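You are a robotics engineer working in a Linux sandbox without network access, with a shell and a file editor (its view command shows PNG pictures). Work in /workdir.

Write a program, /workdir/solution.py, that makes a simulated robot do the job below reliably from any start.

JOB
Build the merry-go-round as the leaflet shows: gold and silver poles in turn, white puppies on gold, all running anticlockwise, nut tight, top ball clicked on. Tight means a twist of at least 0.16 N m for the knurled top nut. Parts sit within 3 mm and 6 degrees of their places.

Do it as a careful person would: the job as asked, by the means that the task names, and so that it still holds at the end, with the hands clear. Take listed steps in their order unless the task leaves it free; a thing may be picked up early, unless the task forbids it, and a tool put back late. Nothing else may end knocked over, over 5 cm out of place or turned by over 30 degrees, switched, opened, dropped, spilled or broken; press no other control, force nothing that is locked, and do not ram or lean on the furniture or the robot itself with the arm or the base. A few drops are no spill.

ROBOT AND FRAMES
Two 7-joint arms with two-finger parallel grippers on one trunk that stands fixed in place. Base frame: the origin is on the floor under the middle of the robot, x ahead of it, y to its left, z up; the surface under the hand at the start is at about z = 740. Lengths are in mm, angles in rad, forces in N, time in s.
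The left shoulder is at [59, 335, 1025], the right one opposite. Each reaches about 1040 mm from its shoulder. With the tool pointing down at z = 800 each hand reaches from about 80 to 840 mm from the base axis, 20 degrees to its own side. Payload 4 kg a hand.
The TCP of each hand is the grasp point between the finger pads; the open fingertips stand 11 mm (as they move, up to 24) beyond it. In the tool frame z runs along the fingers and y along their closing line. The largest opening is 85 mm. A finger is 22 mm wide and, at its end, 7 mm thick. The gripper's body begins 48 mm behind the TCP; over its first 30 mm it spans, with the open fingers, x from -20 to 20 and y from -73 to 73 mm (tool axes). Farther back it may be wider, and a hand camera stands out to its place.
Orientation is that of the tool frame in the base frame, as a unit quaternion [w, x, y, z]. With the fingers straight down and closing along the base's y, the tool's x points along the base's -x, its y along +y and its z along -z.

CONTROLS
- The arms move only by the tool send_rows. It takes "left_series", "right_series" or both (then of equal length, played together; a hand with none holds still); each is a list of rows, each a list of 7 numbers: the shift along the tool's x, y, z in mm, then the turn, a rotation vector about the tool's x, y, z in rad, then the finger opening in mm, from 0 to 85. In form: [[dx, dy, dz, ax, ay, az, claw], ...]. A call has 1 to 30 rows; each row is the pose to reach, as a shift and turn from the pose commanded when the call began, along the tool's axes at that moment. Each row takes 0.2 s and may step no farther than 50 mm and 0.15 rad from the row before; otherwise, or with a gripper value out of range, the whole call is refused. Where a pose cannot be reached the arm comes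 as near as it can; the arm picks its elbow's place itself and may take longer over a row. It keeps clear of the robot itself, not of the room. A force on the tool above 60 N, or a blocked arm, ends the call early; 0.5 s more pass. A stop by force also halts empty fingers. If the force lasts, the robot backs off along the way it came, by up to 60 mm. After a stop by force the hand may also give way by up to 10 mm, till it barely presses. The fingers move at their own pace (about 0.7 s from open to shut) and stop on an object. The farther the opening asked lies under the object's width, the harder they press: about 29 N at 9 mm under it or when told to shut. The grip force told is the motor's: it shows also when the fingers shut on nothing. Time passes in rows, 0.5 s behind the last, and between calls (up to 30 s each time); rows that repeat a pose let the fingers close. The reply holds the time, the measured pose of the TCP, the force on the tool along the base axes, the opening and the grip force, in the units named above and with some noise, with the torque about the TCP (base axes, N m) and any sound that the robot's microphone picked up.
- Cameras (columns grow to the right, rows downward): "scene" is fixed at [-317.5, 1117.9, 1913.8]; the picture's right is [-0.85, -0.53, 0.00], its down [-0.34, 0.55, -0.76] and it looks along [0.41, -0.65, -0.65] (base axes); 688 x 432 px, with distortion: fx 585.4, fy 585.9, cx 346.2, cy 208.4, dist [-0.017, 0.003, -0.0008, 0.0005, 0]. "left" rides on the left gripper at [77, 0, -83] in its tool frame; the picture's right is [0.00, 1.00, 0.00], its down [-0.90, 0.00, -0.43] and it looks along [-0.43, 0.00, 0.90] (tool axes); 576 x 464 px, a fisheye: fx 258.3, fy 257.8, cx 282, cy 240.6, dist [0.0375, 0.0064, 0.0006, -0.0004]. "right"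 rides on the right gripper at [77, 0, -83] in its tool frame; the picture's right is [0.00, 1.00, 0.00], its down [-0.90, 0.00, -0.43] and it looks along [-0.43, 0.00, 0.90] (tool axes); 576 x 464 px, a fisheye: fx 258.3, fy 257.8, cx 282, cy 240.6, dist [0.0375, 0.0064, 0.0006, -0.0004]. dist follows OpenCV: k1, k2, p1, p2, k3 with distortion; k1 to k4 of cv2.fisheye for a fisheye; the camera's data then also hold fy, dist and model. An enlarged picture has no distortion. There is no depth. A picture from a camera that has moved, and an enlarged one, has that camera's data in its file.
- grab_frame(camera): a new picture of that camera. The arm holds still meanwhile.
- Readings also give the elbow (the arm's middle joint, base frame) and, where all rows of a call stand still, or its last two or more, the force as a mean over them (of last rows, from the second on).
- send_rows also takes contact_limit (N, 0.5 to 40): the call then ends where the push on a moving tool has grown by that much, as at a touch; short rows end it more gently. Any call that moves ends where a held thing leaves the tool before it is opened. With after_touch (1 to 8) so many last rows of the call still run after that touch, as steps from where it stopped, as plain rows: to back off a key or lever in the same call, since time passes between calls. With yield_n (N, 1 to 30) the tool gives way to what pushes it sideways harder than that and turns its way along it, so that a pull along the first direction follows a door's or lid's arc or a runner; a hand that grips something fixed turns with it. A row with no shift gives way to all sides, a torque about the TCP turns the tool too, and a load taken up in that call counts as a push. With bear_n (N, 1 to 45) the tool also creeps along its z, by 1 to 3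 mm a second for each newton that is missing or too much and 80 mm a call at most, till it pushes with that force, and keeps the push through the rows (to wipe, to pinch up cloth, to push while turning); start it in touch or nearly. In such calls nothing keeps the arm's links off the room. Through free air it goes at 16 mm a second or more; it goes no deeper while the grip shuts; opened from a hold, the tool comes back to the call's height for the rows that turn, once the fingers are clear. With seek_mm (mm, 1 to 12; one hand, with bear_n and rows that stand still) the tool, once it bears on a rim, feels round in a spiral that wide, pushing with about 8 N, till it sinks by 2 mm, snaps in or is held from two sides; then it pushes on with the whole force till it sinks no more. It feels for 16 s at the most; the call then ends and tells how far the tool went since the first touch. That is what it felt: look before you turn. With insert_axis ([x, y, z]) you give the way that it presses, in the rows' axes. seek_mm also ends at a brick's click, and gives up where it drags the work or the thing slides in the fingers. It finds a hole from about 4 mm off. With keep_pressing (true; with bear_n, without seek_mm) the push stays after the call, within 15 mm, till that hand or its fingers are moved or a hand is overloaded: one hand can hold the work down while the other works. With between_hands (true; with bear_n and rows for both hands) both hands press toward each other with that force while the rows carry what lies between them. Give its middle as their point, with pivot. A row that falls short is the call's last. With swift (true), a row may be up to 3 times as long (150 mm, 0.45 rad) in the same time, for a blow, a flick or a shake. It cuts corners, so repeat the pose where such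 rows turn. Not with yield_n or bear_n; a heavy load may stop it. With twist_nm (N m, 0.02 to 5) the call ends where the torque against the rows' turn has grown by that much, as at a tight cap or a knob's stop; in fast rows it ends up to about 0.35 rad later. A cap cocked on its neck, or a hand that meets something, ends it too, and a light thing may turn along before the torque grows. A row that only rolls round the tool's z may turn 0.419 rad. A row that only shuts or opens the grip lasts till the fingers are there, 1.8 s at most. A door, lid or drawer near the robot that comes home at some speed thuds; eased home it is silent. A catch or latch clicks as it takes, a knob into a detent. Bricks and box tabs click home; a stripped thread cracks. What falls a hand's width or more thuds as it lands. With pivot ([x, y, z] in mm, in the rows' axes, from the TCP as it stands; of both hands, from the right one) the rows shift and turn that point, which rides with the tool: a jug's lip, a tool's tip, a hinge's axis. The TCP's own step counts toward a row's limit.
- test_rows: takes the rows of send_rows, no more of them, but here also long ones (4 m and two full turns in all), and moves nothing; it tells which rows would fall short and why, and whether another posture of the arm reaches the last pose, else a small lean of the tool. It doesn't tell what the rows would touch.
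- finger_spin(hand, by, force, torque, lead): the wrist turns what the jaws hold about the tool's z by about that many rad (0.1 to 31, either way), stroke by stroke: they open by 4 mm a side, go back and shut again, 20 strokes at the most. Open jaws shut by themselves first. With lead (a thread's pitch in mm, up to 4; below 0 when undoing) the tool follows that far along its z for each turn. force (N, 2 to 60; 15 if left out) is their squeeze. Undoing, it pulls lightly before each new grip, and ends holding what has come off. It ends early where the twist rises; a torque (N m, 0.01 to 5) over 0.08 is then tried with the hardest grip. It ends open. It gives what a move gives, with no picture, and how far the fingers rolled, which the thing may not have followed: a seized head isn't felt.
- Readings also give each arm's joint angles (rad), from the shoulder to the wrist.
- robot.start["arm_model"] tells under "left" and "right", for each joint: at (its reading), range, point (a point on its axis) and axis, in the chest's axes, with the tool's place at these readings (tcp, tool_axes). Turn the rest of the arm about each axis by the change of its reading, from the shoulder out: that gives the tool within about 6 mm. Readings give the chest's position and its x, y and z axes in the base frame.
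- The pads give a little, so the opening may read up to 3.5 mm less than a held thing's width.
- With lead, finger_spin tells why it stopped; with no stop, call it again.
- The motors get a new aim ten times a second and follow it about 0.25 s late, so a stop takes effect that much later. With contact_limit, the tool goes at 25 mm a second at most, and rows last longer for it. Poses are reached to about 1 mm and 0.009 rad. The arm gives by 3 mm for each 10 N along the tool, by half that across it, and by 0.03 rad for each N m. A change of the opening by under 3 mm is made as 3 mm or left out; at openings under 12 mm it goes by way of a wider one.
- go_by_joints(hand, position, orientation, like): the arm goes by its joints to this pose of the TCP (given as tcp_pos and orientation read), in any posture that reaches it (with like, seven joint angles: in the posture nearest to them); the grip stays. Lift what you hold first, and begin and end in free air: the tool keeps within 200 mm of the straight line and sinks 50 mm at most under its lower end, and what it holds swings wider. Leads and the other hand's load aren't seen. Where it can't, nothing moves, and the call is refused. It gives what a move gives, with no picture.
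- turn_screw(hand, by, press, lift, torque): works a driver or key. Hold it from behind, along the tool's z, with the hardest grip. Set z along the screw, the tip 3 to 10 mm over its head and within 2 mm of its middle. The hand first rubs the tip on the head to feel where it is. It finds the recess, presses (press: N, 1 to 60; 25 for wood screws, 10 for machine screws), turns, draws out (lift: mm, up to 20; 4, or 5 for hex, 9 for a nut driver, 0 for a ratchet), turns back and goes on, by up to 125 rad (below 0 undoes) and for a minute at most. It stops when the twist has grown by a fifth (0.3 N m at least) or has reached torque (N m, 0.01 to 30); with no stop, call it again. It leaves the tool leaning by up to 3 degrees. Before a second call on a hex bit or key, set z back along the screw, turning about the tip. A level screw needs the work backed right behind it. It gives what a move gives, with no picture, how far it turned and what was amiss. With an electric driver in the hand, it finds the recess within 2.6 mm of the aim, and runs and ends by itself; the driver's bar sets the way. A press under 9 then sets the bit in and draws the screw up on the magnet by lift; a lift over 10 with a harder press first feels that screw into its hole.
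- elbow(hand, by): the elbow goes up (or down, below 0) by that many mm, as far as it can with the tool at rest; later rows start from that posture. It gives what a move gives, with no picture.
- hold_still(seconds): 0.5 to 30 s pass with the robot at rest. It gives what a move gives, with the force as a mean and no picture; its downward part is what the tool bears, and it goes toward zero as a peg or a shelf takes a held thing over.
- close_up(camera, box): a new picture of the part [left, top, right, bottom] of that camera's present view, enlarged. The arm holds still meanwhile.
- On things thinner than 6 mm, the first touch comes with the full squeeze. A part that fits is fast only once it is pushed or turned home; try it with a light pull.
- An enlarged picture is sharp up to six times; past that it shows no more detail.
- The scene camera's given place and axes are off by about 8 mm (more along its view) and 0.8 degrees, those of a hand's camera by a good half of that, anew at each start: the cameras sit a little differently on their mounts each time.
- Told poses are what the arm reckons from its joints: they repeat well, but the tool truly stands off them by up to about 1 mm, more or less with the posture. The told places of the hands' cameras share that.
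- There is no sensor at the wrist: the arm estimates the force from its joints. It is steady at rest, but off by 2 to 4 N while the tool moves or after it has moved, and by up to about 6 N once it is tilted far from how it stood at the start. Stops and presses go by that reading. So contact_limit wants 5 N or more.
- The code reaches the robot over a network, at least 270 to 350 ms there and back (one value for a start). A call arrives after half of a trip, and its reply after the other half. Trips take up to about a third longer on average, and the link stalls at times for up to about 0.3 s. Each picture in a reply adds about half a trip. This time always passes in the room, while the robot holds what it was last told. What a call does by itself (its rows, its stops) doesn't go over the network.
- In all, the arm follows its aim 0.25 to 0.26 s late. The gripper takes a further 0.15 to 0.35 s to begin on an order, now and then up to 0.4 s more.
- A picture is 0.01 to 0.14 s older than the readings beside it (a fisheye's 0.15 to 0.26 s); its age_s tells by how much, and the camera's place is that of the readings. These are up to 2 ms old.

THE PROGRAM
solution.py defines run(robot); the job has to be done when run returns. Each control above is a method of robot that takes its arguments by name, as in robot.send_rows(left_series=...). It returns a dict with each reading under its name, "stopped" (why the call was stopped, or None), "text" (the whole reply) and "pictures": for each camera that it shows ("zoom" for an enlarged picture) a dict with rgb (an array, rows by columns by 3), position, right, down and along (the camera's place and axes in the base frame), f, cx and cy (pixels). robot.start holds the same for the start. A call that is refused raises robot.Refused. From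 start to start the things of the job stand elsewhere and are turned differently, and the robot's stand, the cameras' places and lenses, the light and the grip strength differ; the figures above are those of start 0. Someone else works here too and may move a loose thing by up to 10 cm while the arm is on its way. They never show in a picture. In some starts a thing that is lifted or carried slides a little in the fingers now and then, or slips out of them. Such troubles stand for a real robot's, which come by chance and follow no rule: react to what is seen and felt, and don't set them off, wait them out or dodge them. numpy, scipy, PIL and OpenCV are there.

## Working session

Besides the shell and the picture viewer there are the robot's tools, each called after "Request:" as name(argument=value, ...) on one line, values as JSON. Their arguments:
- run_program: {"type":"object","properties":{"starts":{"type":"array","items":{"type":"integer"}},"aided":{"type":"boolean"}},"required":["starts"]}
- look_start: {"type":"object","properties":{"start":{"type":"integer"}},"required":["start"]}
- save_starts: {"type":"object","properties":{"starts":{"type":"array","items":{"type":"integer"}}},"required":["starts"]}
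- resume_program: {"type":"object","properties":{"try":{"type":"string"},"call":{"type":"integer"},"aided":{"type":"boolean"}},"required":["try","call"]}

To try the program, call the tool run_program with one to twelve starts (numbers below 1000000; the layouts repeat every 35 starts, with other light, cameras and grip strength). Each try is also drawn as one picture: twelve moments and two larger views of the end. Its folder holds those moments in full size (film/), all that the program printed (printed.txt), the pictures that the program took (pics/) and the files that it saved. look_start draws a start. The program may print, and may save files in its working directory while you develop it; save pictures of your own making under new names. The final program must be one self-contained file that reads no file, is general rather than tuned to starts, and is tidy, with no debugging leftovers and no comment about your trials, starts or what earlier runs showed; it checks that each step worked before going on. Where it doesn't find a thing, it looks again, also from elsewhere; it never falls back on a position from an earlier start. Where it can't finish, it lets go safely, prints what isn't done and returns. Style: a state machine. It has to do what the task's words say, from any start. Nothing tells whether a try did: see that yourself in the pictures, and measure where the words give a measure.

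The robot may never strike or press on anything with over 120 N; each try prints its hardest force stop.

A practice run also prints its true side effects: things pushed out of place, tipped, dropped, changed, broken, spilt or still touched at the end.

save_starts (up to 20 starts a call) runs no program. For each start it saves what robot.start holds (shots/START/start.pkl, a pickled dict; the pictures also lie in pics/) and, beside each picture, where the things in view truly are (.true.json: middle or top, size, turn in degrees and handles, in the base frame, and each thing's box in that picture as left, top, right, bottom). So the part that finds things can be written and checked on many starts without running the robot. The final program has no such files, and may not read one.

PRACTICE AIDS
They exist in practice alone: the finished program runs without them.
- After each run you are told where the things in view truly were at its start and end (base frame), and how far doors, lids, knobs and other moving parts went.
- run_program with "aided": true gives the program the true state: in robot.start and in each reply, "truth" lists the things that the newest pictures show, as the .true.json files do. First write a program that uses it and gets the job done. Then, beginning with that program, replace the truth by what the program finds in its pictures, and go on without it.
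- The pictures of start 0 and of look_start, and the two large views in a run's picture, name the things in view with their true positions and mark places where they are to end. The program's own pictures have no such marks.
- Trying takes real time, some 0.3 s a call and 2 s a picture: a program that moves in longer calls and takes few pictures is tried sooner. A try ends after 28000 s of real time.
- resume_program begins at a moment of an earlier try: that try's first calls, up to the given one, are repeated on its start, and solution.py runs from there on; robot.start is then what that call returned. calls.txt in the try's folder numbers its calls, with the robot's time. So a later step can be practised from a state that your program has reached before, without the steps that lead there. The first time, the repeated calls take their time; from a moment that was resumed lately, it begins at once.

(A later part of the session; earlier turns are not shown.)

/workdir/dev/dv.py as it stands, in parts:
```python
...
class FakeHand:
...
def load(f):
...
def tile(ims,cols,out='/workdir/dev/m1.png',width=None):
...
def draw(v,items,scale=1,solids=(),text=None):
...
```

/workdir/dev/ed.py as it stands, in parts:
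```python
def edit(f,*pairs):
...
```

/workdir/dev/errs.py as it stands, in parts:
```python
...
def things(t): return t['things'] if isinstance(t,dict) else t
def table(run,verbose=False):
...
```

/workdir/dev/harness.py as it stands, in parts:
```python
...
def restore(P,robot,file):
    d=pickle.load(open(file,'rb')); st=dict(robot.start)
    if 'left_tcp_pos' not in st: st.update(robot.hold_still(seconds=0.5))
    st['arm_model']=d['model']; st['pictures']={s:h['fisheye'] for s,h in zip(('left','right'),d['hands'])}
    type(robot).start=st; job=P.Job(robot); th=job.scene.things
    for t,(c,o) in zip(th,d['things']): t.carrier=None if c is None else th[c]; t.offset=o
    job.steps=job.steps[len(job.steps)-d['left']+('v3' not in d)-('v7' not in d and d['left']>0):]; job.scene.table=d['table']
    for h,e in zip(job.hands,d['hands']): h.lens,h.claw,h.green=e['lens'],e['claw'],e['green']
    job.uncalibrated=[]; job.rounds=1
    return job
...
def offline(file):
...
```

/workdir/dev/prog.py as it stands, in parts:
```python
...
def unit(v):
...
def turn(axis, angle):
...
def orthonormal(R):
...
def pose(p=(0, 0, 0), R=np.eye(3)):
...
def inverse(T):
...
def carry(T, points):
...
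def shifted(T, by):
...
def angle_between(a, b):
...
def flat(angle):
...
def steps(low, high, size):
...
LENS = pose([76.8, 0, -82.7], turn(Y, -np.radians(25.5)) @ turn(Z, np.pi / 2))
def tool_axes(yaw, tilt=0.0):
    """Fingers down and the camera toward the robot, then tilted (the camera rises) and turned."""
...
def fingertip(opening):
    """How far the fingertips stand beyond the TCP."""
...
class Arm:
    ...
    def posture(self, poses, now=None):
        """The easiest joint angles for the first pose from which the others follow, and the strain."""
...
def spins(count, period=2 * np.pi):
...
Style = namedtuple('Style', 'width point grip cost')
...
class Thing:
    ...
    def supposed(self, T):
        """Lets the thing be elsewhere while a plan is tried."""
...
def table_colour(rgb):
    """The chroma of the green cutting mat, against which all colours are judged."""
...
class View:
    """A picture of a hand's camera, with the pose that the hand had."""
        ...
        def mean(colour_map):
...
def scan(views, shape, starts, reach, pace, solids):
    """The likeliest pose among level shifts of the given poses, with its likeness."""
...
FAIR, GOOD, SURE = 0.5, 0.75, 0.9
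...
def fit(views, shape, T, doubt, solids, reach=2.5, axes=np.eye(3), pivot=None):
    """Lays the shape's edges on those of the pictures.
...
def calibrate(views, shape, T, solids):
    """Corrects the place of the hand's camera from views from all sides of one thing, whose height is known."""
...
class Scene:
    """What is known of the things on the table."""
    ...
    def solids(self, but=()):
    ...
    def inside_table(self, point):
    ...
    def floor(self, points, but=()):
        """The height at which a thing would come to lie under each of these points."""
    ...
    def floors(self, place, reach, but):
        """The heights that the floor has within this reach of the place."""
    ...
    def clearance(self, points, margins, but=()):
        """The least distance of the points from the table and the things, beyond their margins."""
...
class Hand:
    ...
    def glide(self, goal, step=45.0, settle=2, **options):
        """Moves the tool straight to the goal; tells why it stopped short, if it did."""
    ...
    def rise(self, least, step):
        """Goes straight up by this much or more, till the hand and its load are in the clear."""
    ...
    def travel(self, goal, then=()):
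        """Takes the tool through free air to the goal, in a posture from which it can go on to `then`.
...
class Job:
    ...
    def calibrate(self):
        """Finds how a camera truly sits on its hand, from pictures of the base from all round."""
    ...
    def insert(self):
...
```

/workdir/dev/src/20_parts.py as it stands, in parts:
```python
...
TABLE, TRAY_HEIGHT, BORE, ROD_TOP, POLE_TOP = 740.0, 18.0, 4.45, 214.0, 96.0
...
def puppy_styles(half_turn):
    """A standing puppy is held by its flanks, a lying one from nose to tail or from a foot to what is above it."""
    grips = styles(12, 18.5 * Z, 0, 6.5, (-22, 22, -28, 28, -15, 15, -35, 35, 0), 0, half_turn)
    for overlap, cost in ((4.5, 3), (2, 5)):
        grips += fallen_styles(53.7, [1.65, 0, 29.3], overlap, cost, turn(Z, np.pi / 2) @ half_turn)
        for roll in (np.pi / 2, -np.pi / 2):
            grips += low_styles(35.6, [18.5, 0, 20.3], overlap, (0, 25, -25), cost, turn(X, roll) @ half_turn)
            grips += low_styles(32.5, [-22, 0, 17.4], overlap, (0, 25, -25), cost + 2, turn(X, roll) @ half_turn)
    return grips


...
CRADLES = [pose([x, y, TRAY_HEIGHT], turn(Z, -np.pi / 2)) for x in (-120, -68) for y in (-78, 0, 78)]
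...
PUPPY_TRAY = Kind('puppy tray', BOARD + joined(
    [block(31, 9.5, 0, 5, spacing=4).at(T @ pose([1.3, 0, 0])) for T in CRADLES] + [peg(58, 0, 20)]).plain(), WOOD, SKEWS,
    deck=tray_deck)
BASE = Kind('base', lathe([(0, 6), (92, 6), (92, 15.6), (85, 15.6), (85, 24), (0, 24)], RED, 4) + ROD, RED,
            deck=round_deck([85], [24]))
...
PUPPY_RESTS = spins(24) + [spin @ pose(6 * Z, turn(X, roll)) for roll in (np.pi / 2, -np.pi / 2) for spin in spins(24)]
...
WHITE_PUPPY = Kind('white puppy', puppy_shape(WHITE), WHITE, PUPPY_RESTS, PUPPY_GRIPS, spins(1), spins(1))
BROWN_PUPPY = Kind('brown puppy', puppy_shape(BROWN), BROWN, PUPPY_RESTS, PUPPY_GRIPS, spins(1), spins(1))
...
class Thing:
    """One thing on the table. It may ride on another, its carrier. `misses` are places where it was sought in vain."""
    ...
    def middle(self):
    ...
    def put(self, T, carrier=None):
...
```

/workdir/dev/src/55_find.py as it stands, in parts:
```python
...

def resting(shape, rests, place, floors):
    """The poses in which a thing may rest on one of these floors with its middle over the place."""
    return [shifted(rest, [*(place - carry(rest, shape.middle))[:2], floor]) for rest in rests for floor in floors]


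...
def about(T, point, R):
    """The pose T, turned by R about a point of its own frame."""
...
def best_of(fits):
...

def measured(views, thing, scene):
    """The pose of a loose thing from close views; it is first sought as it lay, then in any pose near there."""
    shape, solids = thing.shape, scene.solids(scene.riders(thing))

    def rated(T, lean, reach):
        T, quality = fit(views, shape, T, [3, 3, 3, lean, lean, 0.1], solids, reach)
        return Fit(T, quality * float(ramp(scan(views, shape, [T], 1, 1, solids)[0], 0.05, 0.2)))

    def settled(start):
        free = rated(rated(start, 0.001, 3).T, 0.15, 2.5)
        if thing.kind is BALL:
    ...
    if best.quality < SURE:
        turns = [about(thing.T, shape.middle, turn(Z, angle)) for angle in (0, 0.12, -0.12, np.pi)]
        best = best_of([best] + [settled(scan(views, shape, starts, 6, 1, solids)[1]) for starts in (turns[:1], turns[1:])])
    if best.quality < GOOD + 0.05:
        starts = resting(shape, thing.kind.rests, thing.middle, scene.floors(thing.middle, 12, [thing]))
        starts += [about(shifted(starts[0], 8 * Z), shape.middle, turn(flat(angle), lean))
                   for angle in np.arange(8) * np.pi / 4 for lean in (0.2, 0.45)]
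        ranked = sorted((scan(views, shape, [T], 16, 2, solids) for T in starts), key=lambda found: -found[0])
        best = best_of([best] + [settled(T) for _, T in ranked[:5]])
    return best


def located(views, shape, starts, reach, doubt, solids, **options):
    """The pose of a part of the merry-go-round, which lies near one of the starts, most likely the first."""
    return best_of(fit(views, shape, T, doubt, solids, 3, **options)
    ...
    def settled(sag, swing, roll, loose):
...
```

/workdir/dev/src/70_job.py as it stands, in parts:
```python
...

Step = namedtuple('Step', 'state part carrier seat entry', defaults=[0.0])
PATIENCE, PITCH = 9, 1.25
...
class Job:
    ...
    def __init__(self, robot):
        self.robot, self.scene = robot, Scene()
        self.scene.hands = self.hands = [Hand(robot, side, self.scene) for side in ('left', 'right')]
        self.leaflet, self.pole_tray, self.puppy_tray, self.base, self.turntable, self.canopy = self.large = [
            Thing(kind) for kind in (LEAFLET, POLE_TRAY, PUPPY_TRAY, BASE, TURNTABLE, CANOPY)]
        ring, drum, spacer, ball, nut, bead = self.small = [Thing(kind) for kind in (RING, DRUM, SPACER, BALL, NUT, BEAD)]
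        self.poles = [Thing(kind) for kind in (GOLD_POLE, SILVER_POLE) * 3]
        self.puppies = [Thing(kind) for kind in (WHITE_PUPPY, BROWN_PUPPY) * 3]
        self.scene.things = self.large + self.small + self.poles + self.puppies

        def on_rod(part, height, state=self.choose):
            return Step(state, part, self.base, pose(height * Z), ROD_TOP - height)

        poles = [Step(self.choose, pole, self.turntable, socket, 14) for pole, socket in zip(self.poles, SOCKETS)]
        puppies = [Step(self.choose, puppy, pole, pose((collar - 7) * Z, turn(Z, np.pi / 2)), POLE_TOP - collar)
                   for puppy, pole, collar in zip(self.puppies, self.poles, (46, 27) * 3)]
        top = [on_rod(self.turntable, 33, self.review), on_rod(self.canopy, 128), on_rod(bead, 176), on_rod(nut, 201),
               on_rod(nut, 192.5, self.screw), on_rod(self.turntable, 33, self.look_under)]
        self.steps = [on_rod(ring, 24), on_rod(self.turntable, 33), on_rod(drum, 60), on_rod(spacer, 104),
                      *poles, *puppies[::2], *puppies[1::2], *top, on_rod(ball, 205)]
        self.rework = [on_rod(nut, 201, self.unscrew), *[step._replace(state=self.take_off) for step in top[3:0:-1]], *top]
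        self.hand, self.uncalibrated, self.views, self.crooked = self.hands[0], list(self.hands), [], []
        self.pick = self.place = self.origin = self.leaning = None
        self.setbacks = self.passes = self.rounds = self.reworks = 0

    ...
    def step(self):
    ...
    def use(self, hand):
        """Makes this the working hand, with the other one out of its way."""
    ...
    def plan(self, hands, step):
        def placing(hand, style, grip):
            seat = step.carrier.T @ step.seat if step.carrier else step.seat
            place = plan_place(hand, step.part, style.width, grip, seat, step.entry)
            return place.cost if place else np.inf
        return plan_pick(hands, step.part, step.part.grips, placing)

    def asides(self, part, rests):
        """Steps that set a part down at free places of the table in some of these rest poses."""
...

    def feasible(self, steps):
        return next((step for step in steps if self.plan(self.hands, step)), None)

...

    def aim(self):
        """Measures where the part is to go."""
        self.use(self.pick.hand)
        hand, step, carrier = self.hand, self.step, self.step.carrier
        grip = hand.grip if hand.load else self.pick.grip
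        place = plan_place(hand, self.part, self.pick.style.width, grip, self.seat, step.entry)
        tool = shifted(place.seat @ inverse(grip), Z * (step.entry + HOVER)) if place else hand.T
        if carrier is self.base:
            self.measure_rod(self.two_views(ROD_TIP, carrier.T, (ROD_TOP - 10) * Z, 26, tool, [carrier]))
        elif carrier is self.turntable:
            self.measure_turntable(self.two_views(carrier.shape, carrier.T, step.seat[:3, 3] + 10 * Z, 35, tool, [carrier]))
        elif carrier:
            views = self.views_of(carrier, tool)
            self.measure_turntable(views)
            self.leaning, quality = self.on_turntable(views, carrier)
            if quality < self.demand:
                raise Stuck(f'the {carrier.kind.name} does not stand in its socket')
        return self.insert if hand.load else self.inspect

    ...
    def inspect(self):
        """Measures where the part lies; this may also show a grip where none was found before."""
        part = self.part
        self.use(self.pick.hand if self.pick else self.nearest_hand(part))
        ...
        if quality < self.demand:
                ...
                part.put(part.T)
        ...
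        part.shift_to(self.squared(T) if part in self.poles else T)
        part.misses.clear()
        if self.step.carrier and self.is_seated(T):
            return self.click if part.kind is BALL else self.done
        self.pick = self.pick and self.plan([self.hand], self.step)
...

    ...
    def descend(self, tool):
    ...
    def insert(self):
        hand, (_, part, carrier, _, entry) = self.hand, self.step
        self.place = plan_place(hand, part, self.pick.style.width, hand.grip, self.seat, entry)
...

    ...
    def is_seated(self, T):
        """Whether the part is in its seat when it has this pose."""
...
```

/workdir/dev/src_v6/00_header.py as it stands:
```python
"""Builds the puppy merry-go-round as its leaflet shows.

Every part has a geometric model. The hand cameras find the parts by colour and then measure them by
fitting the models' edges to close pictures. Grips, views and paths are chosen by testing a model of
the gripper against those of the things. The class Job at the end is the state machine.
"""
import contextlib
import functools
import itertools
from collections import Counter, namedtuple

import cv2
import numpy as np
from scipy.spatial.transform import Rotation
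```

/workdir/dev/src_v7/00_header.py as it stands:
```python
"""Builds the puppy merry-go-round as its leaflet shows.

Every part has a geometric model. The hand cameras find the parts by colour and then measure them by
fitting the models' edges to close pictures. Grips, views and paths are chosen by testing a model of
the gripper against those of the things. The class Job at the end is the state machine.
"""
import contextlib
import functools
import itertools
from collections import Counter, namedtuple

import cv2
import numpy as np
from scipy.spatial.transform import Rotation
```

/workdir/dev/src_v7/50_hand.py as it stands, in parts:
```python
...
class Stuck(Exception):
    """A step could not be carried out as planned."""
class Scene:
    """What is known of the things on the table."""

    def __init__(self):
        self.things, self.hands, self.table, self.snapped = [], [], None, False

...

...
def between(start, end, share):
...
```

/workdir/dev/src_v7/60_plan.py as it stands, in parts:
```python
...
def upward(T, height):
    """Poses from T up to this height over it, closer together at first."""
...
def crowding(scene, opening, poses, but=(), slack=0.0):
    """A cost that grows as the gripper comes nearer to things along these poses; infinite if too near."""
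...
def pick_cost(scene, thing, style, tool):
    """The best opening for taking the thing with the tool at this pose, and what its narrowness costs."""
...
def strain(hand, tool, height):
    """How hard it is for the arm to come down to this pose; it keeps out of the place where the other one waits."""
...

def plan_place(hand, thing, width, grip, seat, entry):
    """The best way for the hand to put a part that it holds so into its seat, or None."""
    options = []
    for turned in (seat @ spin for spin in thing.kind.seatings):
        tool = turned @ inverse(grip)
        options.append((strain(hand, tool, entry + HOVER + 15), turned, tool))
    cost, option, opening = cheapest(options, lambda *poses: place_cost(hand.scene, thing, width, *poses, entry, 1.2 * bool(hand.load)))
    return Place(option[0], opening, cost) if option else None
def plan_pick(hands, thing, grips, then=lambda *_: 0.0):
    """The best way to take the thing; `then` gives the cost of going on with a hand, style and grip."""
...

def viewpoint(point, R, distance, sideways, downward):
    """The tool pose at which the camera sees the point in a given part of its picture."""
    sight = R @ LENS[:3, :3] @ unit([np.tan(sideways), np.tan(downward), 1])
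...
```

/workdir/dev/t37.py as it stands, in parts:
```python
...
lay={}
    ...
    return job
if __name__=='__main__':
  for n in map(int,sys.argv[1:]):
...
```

```bash
cd /workdir/dev; cat > pl.py <<'E'
"""views from the pics of a standalone run"""
from dv import *
import json,glob
def pic(run,n):
    f=glob.glob(f'/workdir/runs/{run}/pics/{n:03d}_*.json'); f=[x for x in f if 'true' not in x][0]; d=json.load(open(f)); d['rgb']=cv2.imread(f[:-4]+'png')[...,::-1].copy(); return d
def hand(run,side):
    h=FakeHand(side,table_colour(cv2.imread(f'/workdir/runs/{run}/pics/000_{side}.png')[...,::-1].copy())); h.opening=30; return h
def view(run,n,h):
    d=pic(run,n); h.T=pose(d['position'],orthonormal(np.column_stack([d['right'],d['down'],d['along']])))@inverse(LENS); return View(d,h)
def calibrated(run,side,ns,base):
    h=hand(run,side); r=calibrate([view(run,n,h) for n in ns],BASE.shape,pose([*base,TABLE]),[]); print('cal',side,round(r.quality,2),r.T[:3,3].round(1)); return h
E
python3 - <<'E'
import sys; sys.path.insert(0,'.')
from ed import edit
edit('20_parts.py',("(-22, 22, -28, 28, -15, 15, -35, 35, 0)","(-20, 20, -25, 25, -16, 16, -35, 35, 0)"))
edit('55_find.py',
('''def measured(views, thing, scene):
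    """The pose of a loose thing from close views; it is first sought as it lay, then in any pose near there."""
''','''def propped(views, thing, floors, solids):
    """Likely poses of a thing that leans on others: the best of all attitudes are varied to find better ones."""
    shape, dice = thing.shape, np.random.default_rng(len(thing.misses))

    def ranked(starts, reach, pace):
        return sorted((scan(views, shape, [T], reach, pace, solids) for T in starts), key=lambda found: -found[0])[:14]

    attitudes = Rotation.random(700 // len(floors), dice).as_matrix()
    best = ranked(resting(shape, [standing(shape, R) for R in attitudes], thing.middle, floors), 18, 3)
    for spread in (0.2, 0.13, 0.08):
        varied = [shifted(about(T, shape.middle, turn(dice.normal(size=3), spread)), 20 * spread * dice.normal(0.3) * Z)
                  for _, T in best for _ in range(9)]
        best = ranked([T for _, T in best] + varied, 6, 2)
    return [T for _, T in best[:7]]


def measured(views, thing, scene):
    """The pose of a loose thing from close views; it is first sought as it lay, then at rest near there, then in any pose."""
'''),
('''        best = best_of([best] + [settled(T) for _, T in ranked[:5]])
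    return best
''','''        best = best_of([best] + [settled(T) for _, T in ranked[:5]])
    if best.quality < GOOD and thing.misses:
        starts = propped(views, thing, scene.floors(thing.middle, 25, [thing]), solids)
        best = best_of([best] + [rated(rated(fit(views, shape, T, [4, 4, 4, 0.2, 0.2, 0.2], solids, 4).T, 0.15, 2.5).T, 0.15, 1.5) for T in starts])
    return best
'''),
('''def resting(shape, rests, place, floors):
''','''def standing(shape, R):
    """The pose with this attitude in which the shape's lowest point is at height zero."""
    return pose(-(shape.skin[:, 0] @ R[2]).min() * Z, R)


def resting(shape, rests, place, floors):
'''))
E
python3 build.py
cat > t40.py <<'E'
from pl import *
run='042_start79'
H=[calibrated(run,s,ns,(426,-61)) for s,ns in (('right',(34,37,41,45,49,52,56,60)),('left',(67,71,74,77,81,84,88,91)))]
sc=Scene(); tray=Thing(PUPPY_TRAY); tray.put(pose([455,225,740],turn(Z,np.radians(8)))@pose([-58,0,0])); sc.things=[tray]
for k,i in ((BROWN_PUPPY,0),(BROWN_PUPPY,2),(BROWN_PUPPY,4),(WHITE_PUPPY,5)):
    t=Thing(k); t.put(tray.T@CRADLES[i]); sc.things.append(t); print(t.middle.round())
p=Thing(WHITE_PUPPY); sc.things.append(p); ims=[]
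pairs=[(599,603),(607,610),(636,640),(675,679),(714,717),(743,746),(781,785),(819,823),(849,852)]
for pr in pairs[int(sys.argv[1])::2]:
    V=[view(run,n,H[1]) for n in pr]; p.put(resting(p.shape,[PUPPY_RESTS[30]],np.array([278,165,0]),[758])[0]); p.misses=[1]
    t=time.time(); r=measured(V,p,sc); pts=carry(r.T,p.shape.skin[:,0]); print(pr,'q %.2f'%r.quality,((pts.min(0)+pts.max(0))/2).round(1),r.T[2,:3].round(2),'%.0fs'%(time.time()-t),flush=True)
    ims+=[cv2.resize(draw(v,[(p.shape,r.T)]),(300,300)) for v in V]
tile(ims,len(ims)//2,f'/workdir/dev/m{int(sys.argv[1])+1}.png')
E
(timeout 500 python3 t40.py 0 > /tmp/a.txt 2>&1 & timeout 500 python3 t40.py 1 > /tmp/b.txt 2>&1; wait); cat /tmp/a.txt /tmp/b.txt
```

```text
cal right 0.89 [427.6 -61.  740. ]
cal left 0.88 [426.2 -60.9 740. ]
[290. 122. 778.]
[268. 276. 778.]
[330. 206. 778.]
[320. 283. 778.]
(599, 603) q 0.00 [278. 165. 764.] [0. 1. 0.] 1s
(636, 640) q 0.79 [272.  170.8 781.9] [-0.71  0.7  -0.02] 60s
(714, 717) q 0.76 [271.9 171.5 781.9] [-0.7   0.71 -0.03] 46s
(781, 785) q 0.85 [272.2 171.2 781.7] [-0.71  0.71 -0.04] 54s
(849, 852) q 0.80 [272.1 171.9 782.1] [-0.71  0.71 -0.02] 44s
cal right 0.89 [427.6 -61.  740. ]
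cal left 0.88 [426.2 -60.9 740. ]
[290. 122. 778.]
[268. 276. 778.]
[330. 206. 778.]
[320. 283. 778.]
(607, 610) q 0.72 [272.3 171.  782.2] [-0.71  0.71 -0.03] 48s
(675, 679) q 0.77 [272.2 170.8 782. ] [-0.71  0.7  -0.02] 52s
(743, 746) q 0.77 [271.5 171.7 781.9] [-0.7   0.72 -0.04] 49s
(819, 823) q 0.83 [272.1 171.2 781.7] [-0.71  0.71 -0.04] 55s
```

```bash
cd /workdir/dev; grep -c "def any_grips" src/60_plan.py; grep -n "def propped" src/55_find.py; grep -n "\-20, 20, -25" src/20_parts.py | cut -c1-60
```

```text
0
120:def propped(views, thing, floors, solids):
54:    grips = styles(12, 18.5 * Z, 0, 6.5, (-20, 20, -25, 2
```

```bash
cd /workdir/dev; python3 - <<'E'
import sys; sys.path.insert(0,'.')
from ed import edit,between
edit('60_plan.py',
('''def viewpoint(point, R, distance, sideways, downward):
''','''def any_grips(scene, thing):
    """Grips for a part in an awkward place or pose; they are tried wherever two of its faces lie opposite."""
    dice, (points, normals), up = np.random.default_rng(0), thing.shape.skin.transpose(1, 0, 2), thing.T[2, :3]
    grips = []
    for k in dice.choice(np.flatnonzero(np.abs(normals @ up) < 0.72), 4000):
        closing, (tilt, across, depth) = normals[k], dice.uniform([-1.05, -10, 2], [1.05, 10, 9])
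        approach = turn(closing, tilt) @ unit(closing * (closing @ up) - up)
        from_contact = inverse(pose(points[k], np.column_stack([np.cross(closing, approach), closing, approach])))
        local = carry(from_contact, points)
        x, y, z = local[(np.abs(local[:, 0] + across) < 11) & (local[:, 2] < depth)].T
        width = -y.min()
        if y.max() < 0.6 and 4 < width < 70 and np.hypot(x, z)[y < 0.6 - width].min() < 1.5 + 0.15 * width:
            point = points[k] - width / 2 * closing
            style = Style(width, point, pose([across, width / 2, fingertip(width) - depth]) @ from_contact,
                          np.linalg.norm(point - points.mean(0)) / 8 + abs(across) / 8 + 5 / depth)
            if np.isfinite(pick_cost(scene, thing, style, thing.T @ inverse(style.grip))[0]):
                grips.append(style)
                if len(grips) == 60:
                    break
    return grips


def viewpoint(point, R, distance, sideways, downward):
'''),
('''def plan_place(hand, thing, width, grip, seat, entry):
    """The best way for the hand to put a part that it holds so into its seat, or None."""
    options = []
''','''def plan_place(hand, thing, width, grip, seat, entry):
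    """The best way for the hand to put a part that it holds so into its seat, or None."""
    options, slack = [], hand.scene.slack + 1.2 * bool(hand.load)
'''),
("*poses, entry, 1.2 * bool(hand.load)))","*poses, entry, slack))"))
edit('50_hand.py',
('''    """What is known of the things on the table."""
''','''    """What is known of the things on the table. `slack` is how much of the usual distance to them may be given up."""
'''),
("self.things, self.hands, self.table, self.snapped = [], [], None, False","self.things, self.hands, self.table, self.snapped, self.slack = [], [], None, False, 0.0"))
edit('70_job.py',
("Step = namedtuple('Step', 'state part carrier seat entry', defaults=[0.0])","Step = namedtuple('Step', 'state part carrier seat entry grips', defaults=[0.0, None])"),
("return plan_pick(hands, step.part, step.part.grips, placing)","return plan_pick(hands, step.part, step.grips or step.part.grips, placing)"),
("self.pick = self.place = self.origin = self.leaning = None","self.pick = self.place = self.origin = self.leaning = self.inspected = None"),
("hand, (_, part, carrier, _, entry) = self.hand, self.step","hand, (_, part, carrier, _, entry, _) = self.hand, self.step"),
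('''        part.misses.clear()
        if self.step.carrier and self.is_seated(T):''','''        part.misses.clear()
        self.inspected = part.middle
        if self.step.carrier and self.is_seated(T):'''))
between('70_job.py',"    def feasible(self, steps):","    def aim(self):",'''    def feasible(self, steps, grips=None):
        return next((step for step in (step._replace(grips=grips) for step in steps) if self.plan(self.hands, step)), None)

    def relay(self, grips):
        """A step that sets the part down with one of these grips, best so that it can go to its seat from there; or None."""
        part = self.part
        if not plan_pick(self.hands, part, grips):
            return None
        for rests in ([rest for rest in part.kind.rests if (rest[2, 2] > 0.9) == upright] for upright in (part not in self.poles, part in self.poles)):
            helpful = []
            for aside in self.asides(part, rests):
                with part.supposed(aside.seat):
                    if onward := self.plan(self.hands, self.step):
                        helpful.append((onward.cost + 0.05 * len(helpful), aside))
            if aside := self.feasible((aside for _, aside in sorted(helpful, key=lambda entry: entry[0])), grips):
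                return aside
        as_it_lies = [[shifted(spin @ standing(part.shape, part.T[:3, :3]), lift * Z) for spin in spins(12)] for lift in (0, 8)]
        return self.feasible((aside for rests in (part.like_rests, *as_it_lies) for aside in self.asides(part, rests)), grips)

    def making_room(self):
        """A step that takes away a neighbour that hems the part in; or None."""
        part = self.part
        for other in self.small if not plan_pick(self.hands, part, part.grips) else ():
            if other is not part and other.T is not None and other.carrier is not self.base and np.linalg.norm(other.middle - part.middle) < 80:
                with other.supposed(None):
                    helps = plan_pick(self.hands, part, part.grips)
                if helps and (aside := self.feasible(self.asides(other, other.like_rests))):
                    return aside
        return None

    def choose(self):
        """Plans how the part gets to its seat: straight, or else by way of a free place on the table."""
        part = self.part
        if part.T is None:
            raise Stuck(f'the {part.kind.name} is not to be seen')
        self.passes += 1
        if self.passes > 2 * PATIENCE:
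            return self.give_up
        self.scene.slack = min(0.4 * (self.passes - 1), 0.8)
        sure = self.inspected is not None and np.allclose(self.inspected, part.middle)
        self.pick = self.plan(self.hands, self.step)
        aside = not self.pick and (self.relay(part.grips) or self.making_room() or (sure and self.relay(any_grips(self.scene, part))))
        if aside:
            self.steps.insert(0, aside)
            self.pick = self.plan(self.hands, aside)
        if sure and not self.pick:
            part.misses.append(part.middle)
            self.inspected = None
            raise Stuck(f'the {part.kind.name} cannot be gripped')
        in_the_way = np.linalg.norm(self.part.middle - carry(self.seat, self.part.shape.middle)) < 20
        return self.aim if self.pick and not in_the_way else self.inspect

''')
E
grep -n "def between" -A8 ed.py; python3 build.py; grep -n "detour" src/*.py | head
```

```text
7:def between(f,start,end,new):
8-    s=open('/workdir/dev/src/'+f).read(); assert s.count(start)==1,(start,s.count(start)); i=s.index(start); j=s.index(end,i+1) if end else len(s)
9-    open('/workdir/dev/src/'+f,'w').write(s[:i]+new+s[j:])
src/50_hand.py:220:    def route(self, first, last, detours):
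src/50_hand.py:225:        for spread in np.linspace(0.1, 0.5, detours):
src/50_hand.py:246:        for detours in (0, 25):
src/50_hand.py:252:                if not self.route(self.arm.nearest(start, self.angles), last, detours):
src/50_hand.py:256:                route = self.route(self.angles, last, 4 * detours)
```

```bash
cd /workdir/dev; cat > t41.py <<'E'
"""random drop poses: is there a grip?"""
from t37 import *
import collections
def staged(n,k,rng):
    job,_=harness.offline(lay[n])
    for s in job.steps[:k]:
        T=s.carrier.T@s.seat
        if s.state==job.choose or s.state==job.screw: s.part.put(pose(T[:3,3],turn(Z,rng.uniform(0,1))) if s.part is job.turntable else T,s.carrier)
    job.steps=job.steps[k:]; return job
def dropped(job,rng):
    p=job.part; sc=job.scene; a=p.middle; b=job.base.middle
    def clear(T):
        pts=carry(T,p.shape.skin[:,0]); pts=pts[pts[:,2]>pts[:,2].min()+1.2]; return sc.clearance(pts,np.zeros(len(pts)),[p])
    while True:
        place=a+(b-a)*rng.uniform(0,1)+rng.normal(size=3)*45
        rests=[r for r in p.kind.usual_rests if r[2,2]<0.9 or p not in job.poles+job.puppies]
        fl=float(sc.floor(place[None],[p])[0])
        if fl>800 or sc.inside_table(place)<20: continue
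        T=resting(p.shape,[rests[rng.integers(len(rests))]],place,[fl])[0]
        if clear(T)<0: continue
        if rng.random()<0.5:
            d=flat(rng.uniform(0,7))
            for i in range(60):
                N=shifted(T,d)
                if clear(N)<0 or abs(sc.floor(carry(N,p.shape.middle)[None],[p])[0]-fl)>1: break
                T=N
        return T,fl
if __name__=='__main__':
  rng=np.random.default_rng(int(sys.argv[1])); t0=time.time(); C=collections.Counter()
  while time.time()-t0<float(sys.argv[2]):
    n=rng.choice(sorted(lay)); k=rng.choice([0,2,3,*range(4,16),18,19,22])
    try: job=staged(n,k,rng)
    except Exception: continue
    p=job.part
    if p.T is None: continue
    T,fl=dropped(job,rng); p.put(T); t=time.time()
    if plan_pick(job.hands,p,p.grips): r='usual'
    else:
        g=any_grips(job.scene,p); r='any' if plan_pick(job.hands,p,g) else 'NONE'
        if r=='NONE': pickle.dump((n,k,[(None if x.carrier is None else job.scene.things.index(x.carrier),x.offset) for x in job.scene.things]),open(f'/tmp/none_{sys.argv[1]}_{sum(C.values())}.pkl','wb')); print(sum(C.values()),n,p.kind.name,p.middle.round(),'floor',round(fl),'r',round(np.linalg.norm((p.middle-job.base.middle)[:2])),len(g),'%.0fs'%(time.time()-t),flush=True)
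    C[(p.kind.name.split()[-1],r)]+=1
  print(sorted(C.items()))
E
(python3 t41.py 1 200 > /tmp/a.txt 2>&1 & python3 t41.py 2 200 > /tmp/b.txt 2>&1; wait); cat /tmp/a.txt /tmp/b.txt
```

```text
Traceback (most recent call last):
  File "/workdir/dev/t41.py", line 34, in <module>
    p=job.part
      ^^^^^^^^
  File "/workdir/dev/prog.py", line 1639, in part
    return self.step.part
           ^^^^^^^^^
  File "/workdir/dev/prog.py", line 1635, in step
    return self.steps[0]
           ~~~~~~~~~~^^^
IndexError: list index out of range
7 1 silver pole [529.   5. 784.] floor 779 r 30 0 16s
11 24 silver pole [527. -52. 784.] floor 779 r 25 0 16s
Traceback (most recent call last):
  File "/workdir/dev/t41.py", line 34, in <module>
    p=job.part
      ^^^^^^^^
  File "/workdir/dev/prog.py", line 1639, in part
    return self.step.part
           ^^^^^^^^^
  File "/workdir/dev/prog.py", line 1635, in step
    return self.steps[0]
           ~~~~~~~~~~^^^
IndexError: list index out of range
```

```bash
cd /workdir/dev; sed -i 's/^    job.steps=job.steps\[len(job.steps)-d/    job.all_steps=list(job.steps)\n&/' harness.py; sed -i 's/^    job,_=harness.offline(lay\[n\])$/&; job.steps=job.all_steps/' t41.py t37.py; (python3 t41.py 1 240 > /tmp/a.txt 2>&1 & python3 t41.py 2 240 > /tmp/b.txt 2>&1; wait); cat /tmp/a.txt /tmp/b.txt
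```

```text
8 13 white puppy [313. 103. 785.] floor 779 r 44 0 11s
35 32 white puppy [442. 147. 785.] floor 779 r 48 0 9s
84 5 nut [ 530. -426.  746.] floor 740 r 389 0 8s
85 20 silver pole [ 453. -245.  763.] floor 758 r 198 0 17s
92 8 silver pole [ 439. -251.  763.] floor 758 r 282 0 13s
95 6 brown puppy [435.  81. 785.] floor 779 r 22 0 13s
107 5 white puppy [513. -55. 785.] floor 779 r 35 0 10s
[(('ball', 'usual'), 4), (('drum', 'usual'), 6), (('nut', 'NONE'), 1), (('nut', 'usual'), 5), (('pole', 'NONE'), 2), (('pole', 'any'), 4), (('pole', 'usual'), 45), (('puppy', 'NONE'), 4), (('puppy', 'any'), 4), (('puppy', 'usual'), 33), (('ring', 'usual'), 9), (('spacer', 'any'), 2), (('spacer', 'usual'), 7)]
7 1 silver pole [529.   5. 784.] floor 779 r 30 0 17s
11 24 silver pole [527. -52. 784.] floor 779 r 25 0 16s
15 1 gold pole [594. -12. 784.] floor 779 r 45 0 15s
26 0 silver pole [ 350. -219.  763.] floor 758 r 247 0 12s
38 20 gold pole [ 463. -221.  764.] floor 758 r 173 0 15s
88 26 silver pole [ 400. -120.  763.] floor 758 r 241 0 12s
[(('ball', 'usual'), 7), (('bead', 'usual'), 3), (('drum', 'usual'), 6), (('nut', 'usual'), 2), (('pole', 'NONE'), 6), (('pole', 'any'), 3), (('pole', 'usual'), 25), (('puppy', 'any'), 3), (('puppy', 'usual'), 27), (('ring', 'usual'), 5), (('spacer', 'any'), 2)]
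```

```bash
cd /workdir/dev; grep -c plan_drag src/*.py | grep -v ":0"; python3 - <<'E'
import sys; sys.path.insert(0,'.')
from ed import edit,between
edit('00_header.py',("from scipy.spatial.transform","from scipy.spatial import KDTree\nfrom scipy.spatial.transform"))
edit('60_plan.py',
('''def viewpoint(point, R, distance, sideways, downward):
''','''def ways_out(scene, thing):
    """Level shifts that bring a hemmed-in part more into the open, the best first."""
    points = carry(thing.T, thing.shape.skin[::3, 0])
    bottom = points[:, 2].min() + 2
    body = points[points[:, 2] > bottom]
    walls = np.concatenate([carry(T, shape.skin[:, 0]) for shape, T in scene.solids([thing])])
    walls, ways = KDTree(walls[walls[:, 2] > bottom, :2]), []
    for way in map(flat, np.arange(24) * np.pi / 12):
        rubbing = 0.0
        for length in range(10, 101, 10):
            shift = length * way
            rubbing = max(rubbing, -scene.clearance(body + shift, np.zeros(len(body)), [thing]))
            if scene.inside_table(thing.middle + shift) > 50:
                ways.append((min(walls.query((body + shift)[:, :2])[0].mean(), 45) - 3 * rubbing - 0.05 * length, shift))
    present = walls.query(body[:, :2])[0].mean()
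    return [shift for merit, shift in sorted(ways, key=lambda entry: -entry[0]) if merit > present - 6]


def plan_drag(hands, thing):
    """A hand, a pose in which its shut fingertips press on the part, and a shift that draws the part free; or None."""
    scene, dice, presses = hands[0].scene, np.random.default_rng(len(thing.misses)), []
    points, normals = thing.shape.skin.transpose(1, 0, 2)
    tops = carry(thing.T, points[normals @ thing.T[2, :3] > 0.8])
    tops = tops[tops[:, 2] > np.median(tops[:, 2]) - 2]
    corners = np.array([(x, y, fingertip(0)) for x in (-9.5, 9.5) for y in (-6, 6)])
    for top, (yaw, side, lean) in zip(dice.choice(tops, 900), dice.uniform(0, [2 * np.pi, 2 * np.pi, 1], (900, 3))):
        R = turn(flat(side), lean) @ tool_axes(yaw)
        tool = pose(top - min(corners @ R.T, key=lambda corner: corner[2]), R)
        if len(presses) < 80 and np.isfinite(crowding(scene, 0, upward(tool, 100), [thing])):
            presses += [(strain(hand, tool, 40) + 2 * lean + np.linalg.norm(top - thing.middle) / 12, hand, tool) for hand in hands]
    presses = sorted((press for press in presses if np.isfinite(press[0])), key=lambda press: press[0])
    for shift, (_, hand, tool) in itertools.product(ways_out(scene, thing)[:60], presses):
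        path = [shifted(tool, share * shift) for share in np.linspace(0.1, 1, 10)]
        if np.isfinite(crowding(scene, 0, path + upward(path[-1], 100), [thing]) + hand.arm.posture([tool, path[-1]])[1]):
            return hand, tool, shift
    return None


def viewpoint(point, R, distance, sideways, downward):
'''))
edit('70_job.py',
('''        if sure and not self.pick:
            part.misses.append(part.middle)
            self.inspected = None
            raise Stuck(f'the {part.kind.name} cannot be gripped')
''','''        if sure and not self.pick:
            return self.drag
'''),
('''    def aim(self):
''','''    def drag(self):
        """Draws a part that cannot be gripped into the open."""
        part, self.inspected = self.part, None
        plan = part.shape.radius < 60 and plan_drag(self.hands, part)
        if not plan:
            part.misses.append(part.middle)
            raise Stuck(f'the {part.kind.name} cannot be gripped')
        hand, tool, shift = plan
        self.use(hand)
        hand.claw = 0
        hand.travel(shifted(tool, 40 * Z), [tool, shifted(tool, shift)])
        self.descend(shifted(tool, 3 * Z))
        hand.glide(shifted(tool, -1.5 * Z), 1.5)
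        hand.glide(shifted(hand.T, shift), 5, 0, contact_limit=12)
        part.put(shifted(part.T, (hand.T - tool)[:3, 3] * [1, 1, 0]))
        hand.rise(40, 10)
        return self.next_step

    def aim(self):
'''))
E
python3 build.py; cat > t42.py <<'E'
from t41 import *
for f in sorted(glob.glob('/tmp/none_*.pkl'))[int(sys.argv[1])::2]:
    n,k,th=pickle.load(open(f,'rb')); job=staged(n,k,np.random.default_rng(0))
    for t,(c,o) in zip(job.scene.things,th): t.carrier=None if c is None else job.scene.things[c]; t.offset=o
    p=job.part; out=f'{f[5:-4]} {p.kind.name} {p.middle.round()}'
    for it in range(3):
        t=time.time(); d=plan_drag(job.hands,p)
        if not d: out+=' NO DRAG %.0fs ways %d'%(time.time()-t,len(ways_out(job.scene,p))); break
        N=shifted(p.T,d[2]); pts=carry(N,p.shape.skin[:,0]); N=shifted(N,Z*(job.scene.floor(carry(N,p.shape.middle)[None],[p])[0]-pts[:,2].min())); p.put(N)
        out+=f' drag {d[2][:2].round()} lean {np.degrees(angle_between(d[1][:3,2],-Z)):.0f} {time.time()-t:.0f}s'
        if plan_pick(job.hands,p,p.grips): out+=' usual'; break
        if plan_pick(job.hands,p,any_grips(job.scene,p)): out+=' any'; break
    print(out,flush=True)
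E
(timeout 400 python3 t42.py 0 > /tmp/a.txt 2>&1 & timeout 400 python3 t42.py 1 > /tmp/b.txt 2>&1; wait); cat /tmp/a.txt /tmp/b.txt
```

```text
none_1_107 white puppy [513. -55. 785.] drag [ -0. -90.] lean 33 7s any
none_1_8 white puppy [313. 103. 785.] NO DRAG 8s ways 103
none_1_85 silver pole [ 453. -245.  763.] drag [ 0. 40.] lean 23 5s usual
none_1_95 brown puppy [435.  81. 785.] NO DRAG 9s ways 68
none_2_15 gold pole [594. -12. 784.] drag [78. 45.] lean 37 3s usual
none_2_38 gold pole [ 463. -221.  764.] drag [ 0. 40.] lean 4 4s usual
none_2_88 silver pole [ 400. -120.  763.] drag [ 0. 90.] lean 21 2s usual
none_1_35 white puppy [442. 147. 785.] drag [-90.   0.] lean 31 8s usual
none_1_84 nut [ 530. -426.  746.] drag [ 25. -43.] lean 7 1s usual
none_1_92 silver pole [ 439. -251.  763.] drag [ 71. -71.] lean 3 2s usual
none_2_11 silver pole [527. -52. 784.] drag [ -0. -90.] lean 31 7s usual
none_2_26 silver pole [ 350. -219.  763.] drag [  0. 100.] lean 3 2s usual
none_2_7 silver pole [529.   5. 784.] drag [-87.  50.] lean 39 8s usual
```

```bash
cd /workdir; ls; ls dev dev/src; wc -l dev/src/*; ls runs | tail -20
```

```text
dev
pics
runs
shots
solution.py
start0
dev:
__pycache__
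build.py
cal1.py
cal2.py
col1.py
core0.py
corr7.pkl
dims.py
dims2.py
dims3.py
dv.py
ed.py
errs.py
ev.py
exp_ball.py
exp_twist.py
eye.py
grip1.py
harness.py
lib0.py
m1.png
m2.png
mont.py
ortho0.py
pl.py
prog.py
prog_old.py
showlog.py
sl.py
solution_v5.py
solution_v7.py
src
src_v2
src_v3
src_v4
src_v5
src_v6
src_v7
stub.py
summ.py
t1.py
t10.py
t11.py
t12.py
t13.py
t14.py
t15.py
t16.py
t17.py
t18.py
t19.py
t2.py
t20.py
t21.py
t22.py
t23.py
t24.py
t25.py
t26.py
t27.py
t28.py
t29.py
t3.py
t30.py
t31.py
t32.py
t33.py
t34.py
t35.py
t36.py
t37.py
t38.py
t39.py
t4.py
t40.py
t41.py
t42.py
t5.py
t6.py
t7.py
t8.py
t9.py
t_arm.py
t_c.py
t_show.py

dev/src:
00_header.py
10_geometry.py
15_arm.py
20_parts.py
30_vision.py
50_hand.py
55_find.py
60_plan.py
70_job.py
    15 dev/src/00_header.py
   295 dev/src/10_geometry.py
   121 dev/src/15_arm.py
   213 dev/src/20_parts.py
   272 dev/src/30_vision.py
   286 dev/src/50_hand.py
   201 dev/src/55_find.py
   204 dev/src/60_plan.py
   742 dev/src/70_job.py
  2349 total
036_start34
036_start54
036_start58
036_start62
037_start62
038_start62
039_start62
040_start62
041_start0
041_start1
041_start2
041_start3
041_start4
041_start5
042_start76
042_start77
042_start78
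042_start79
042_start80
042_start81
```

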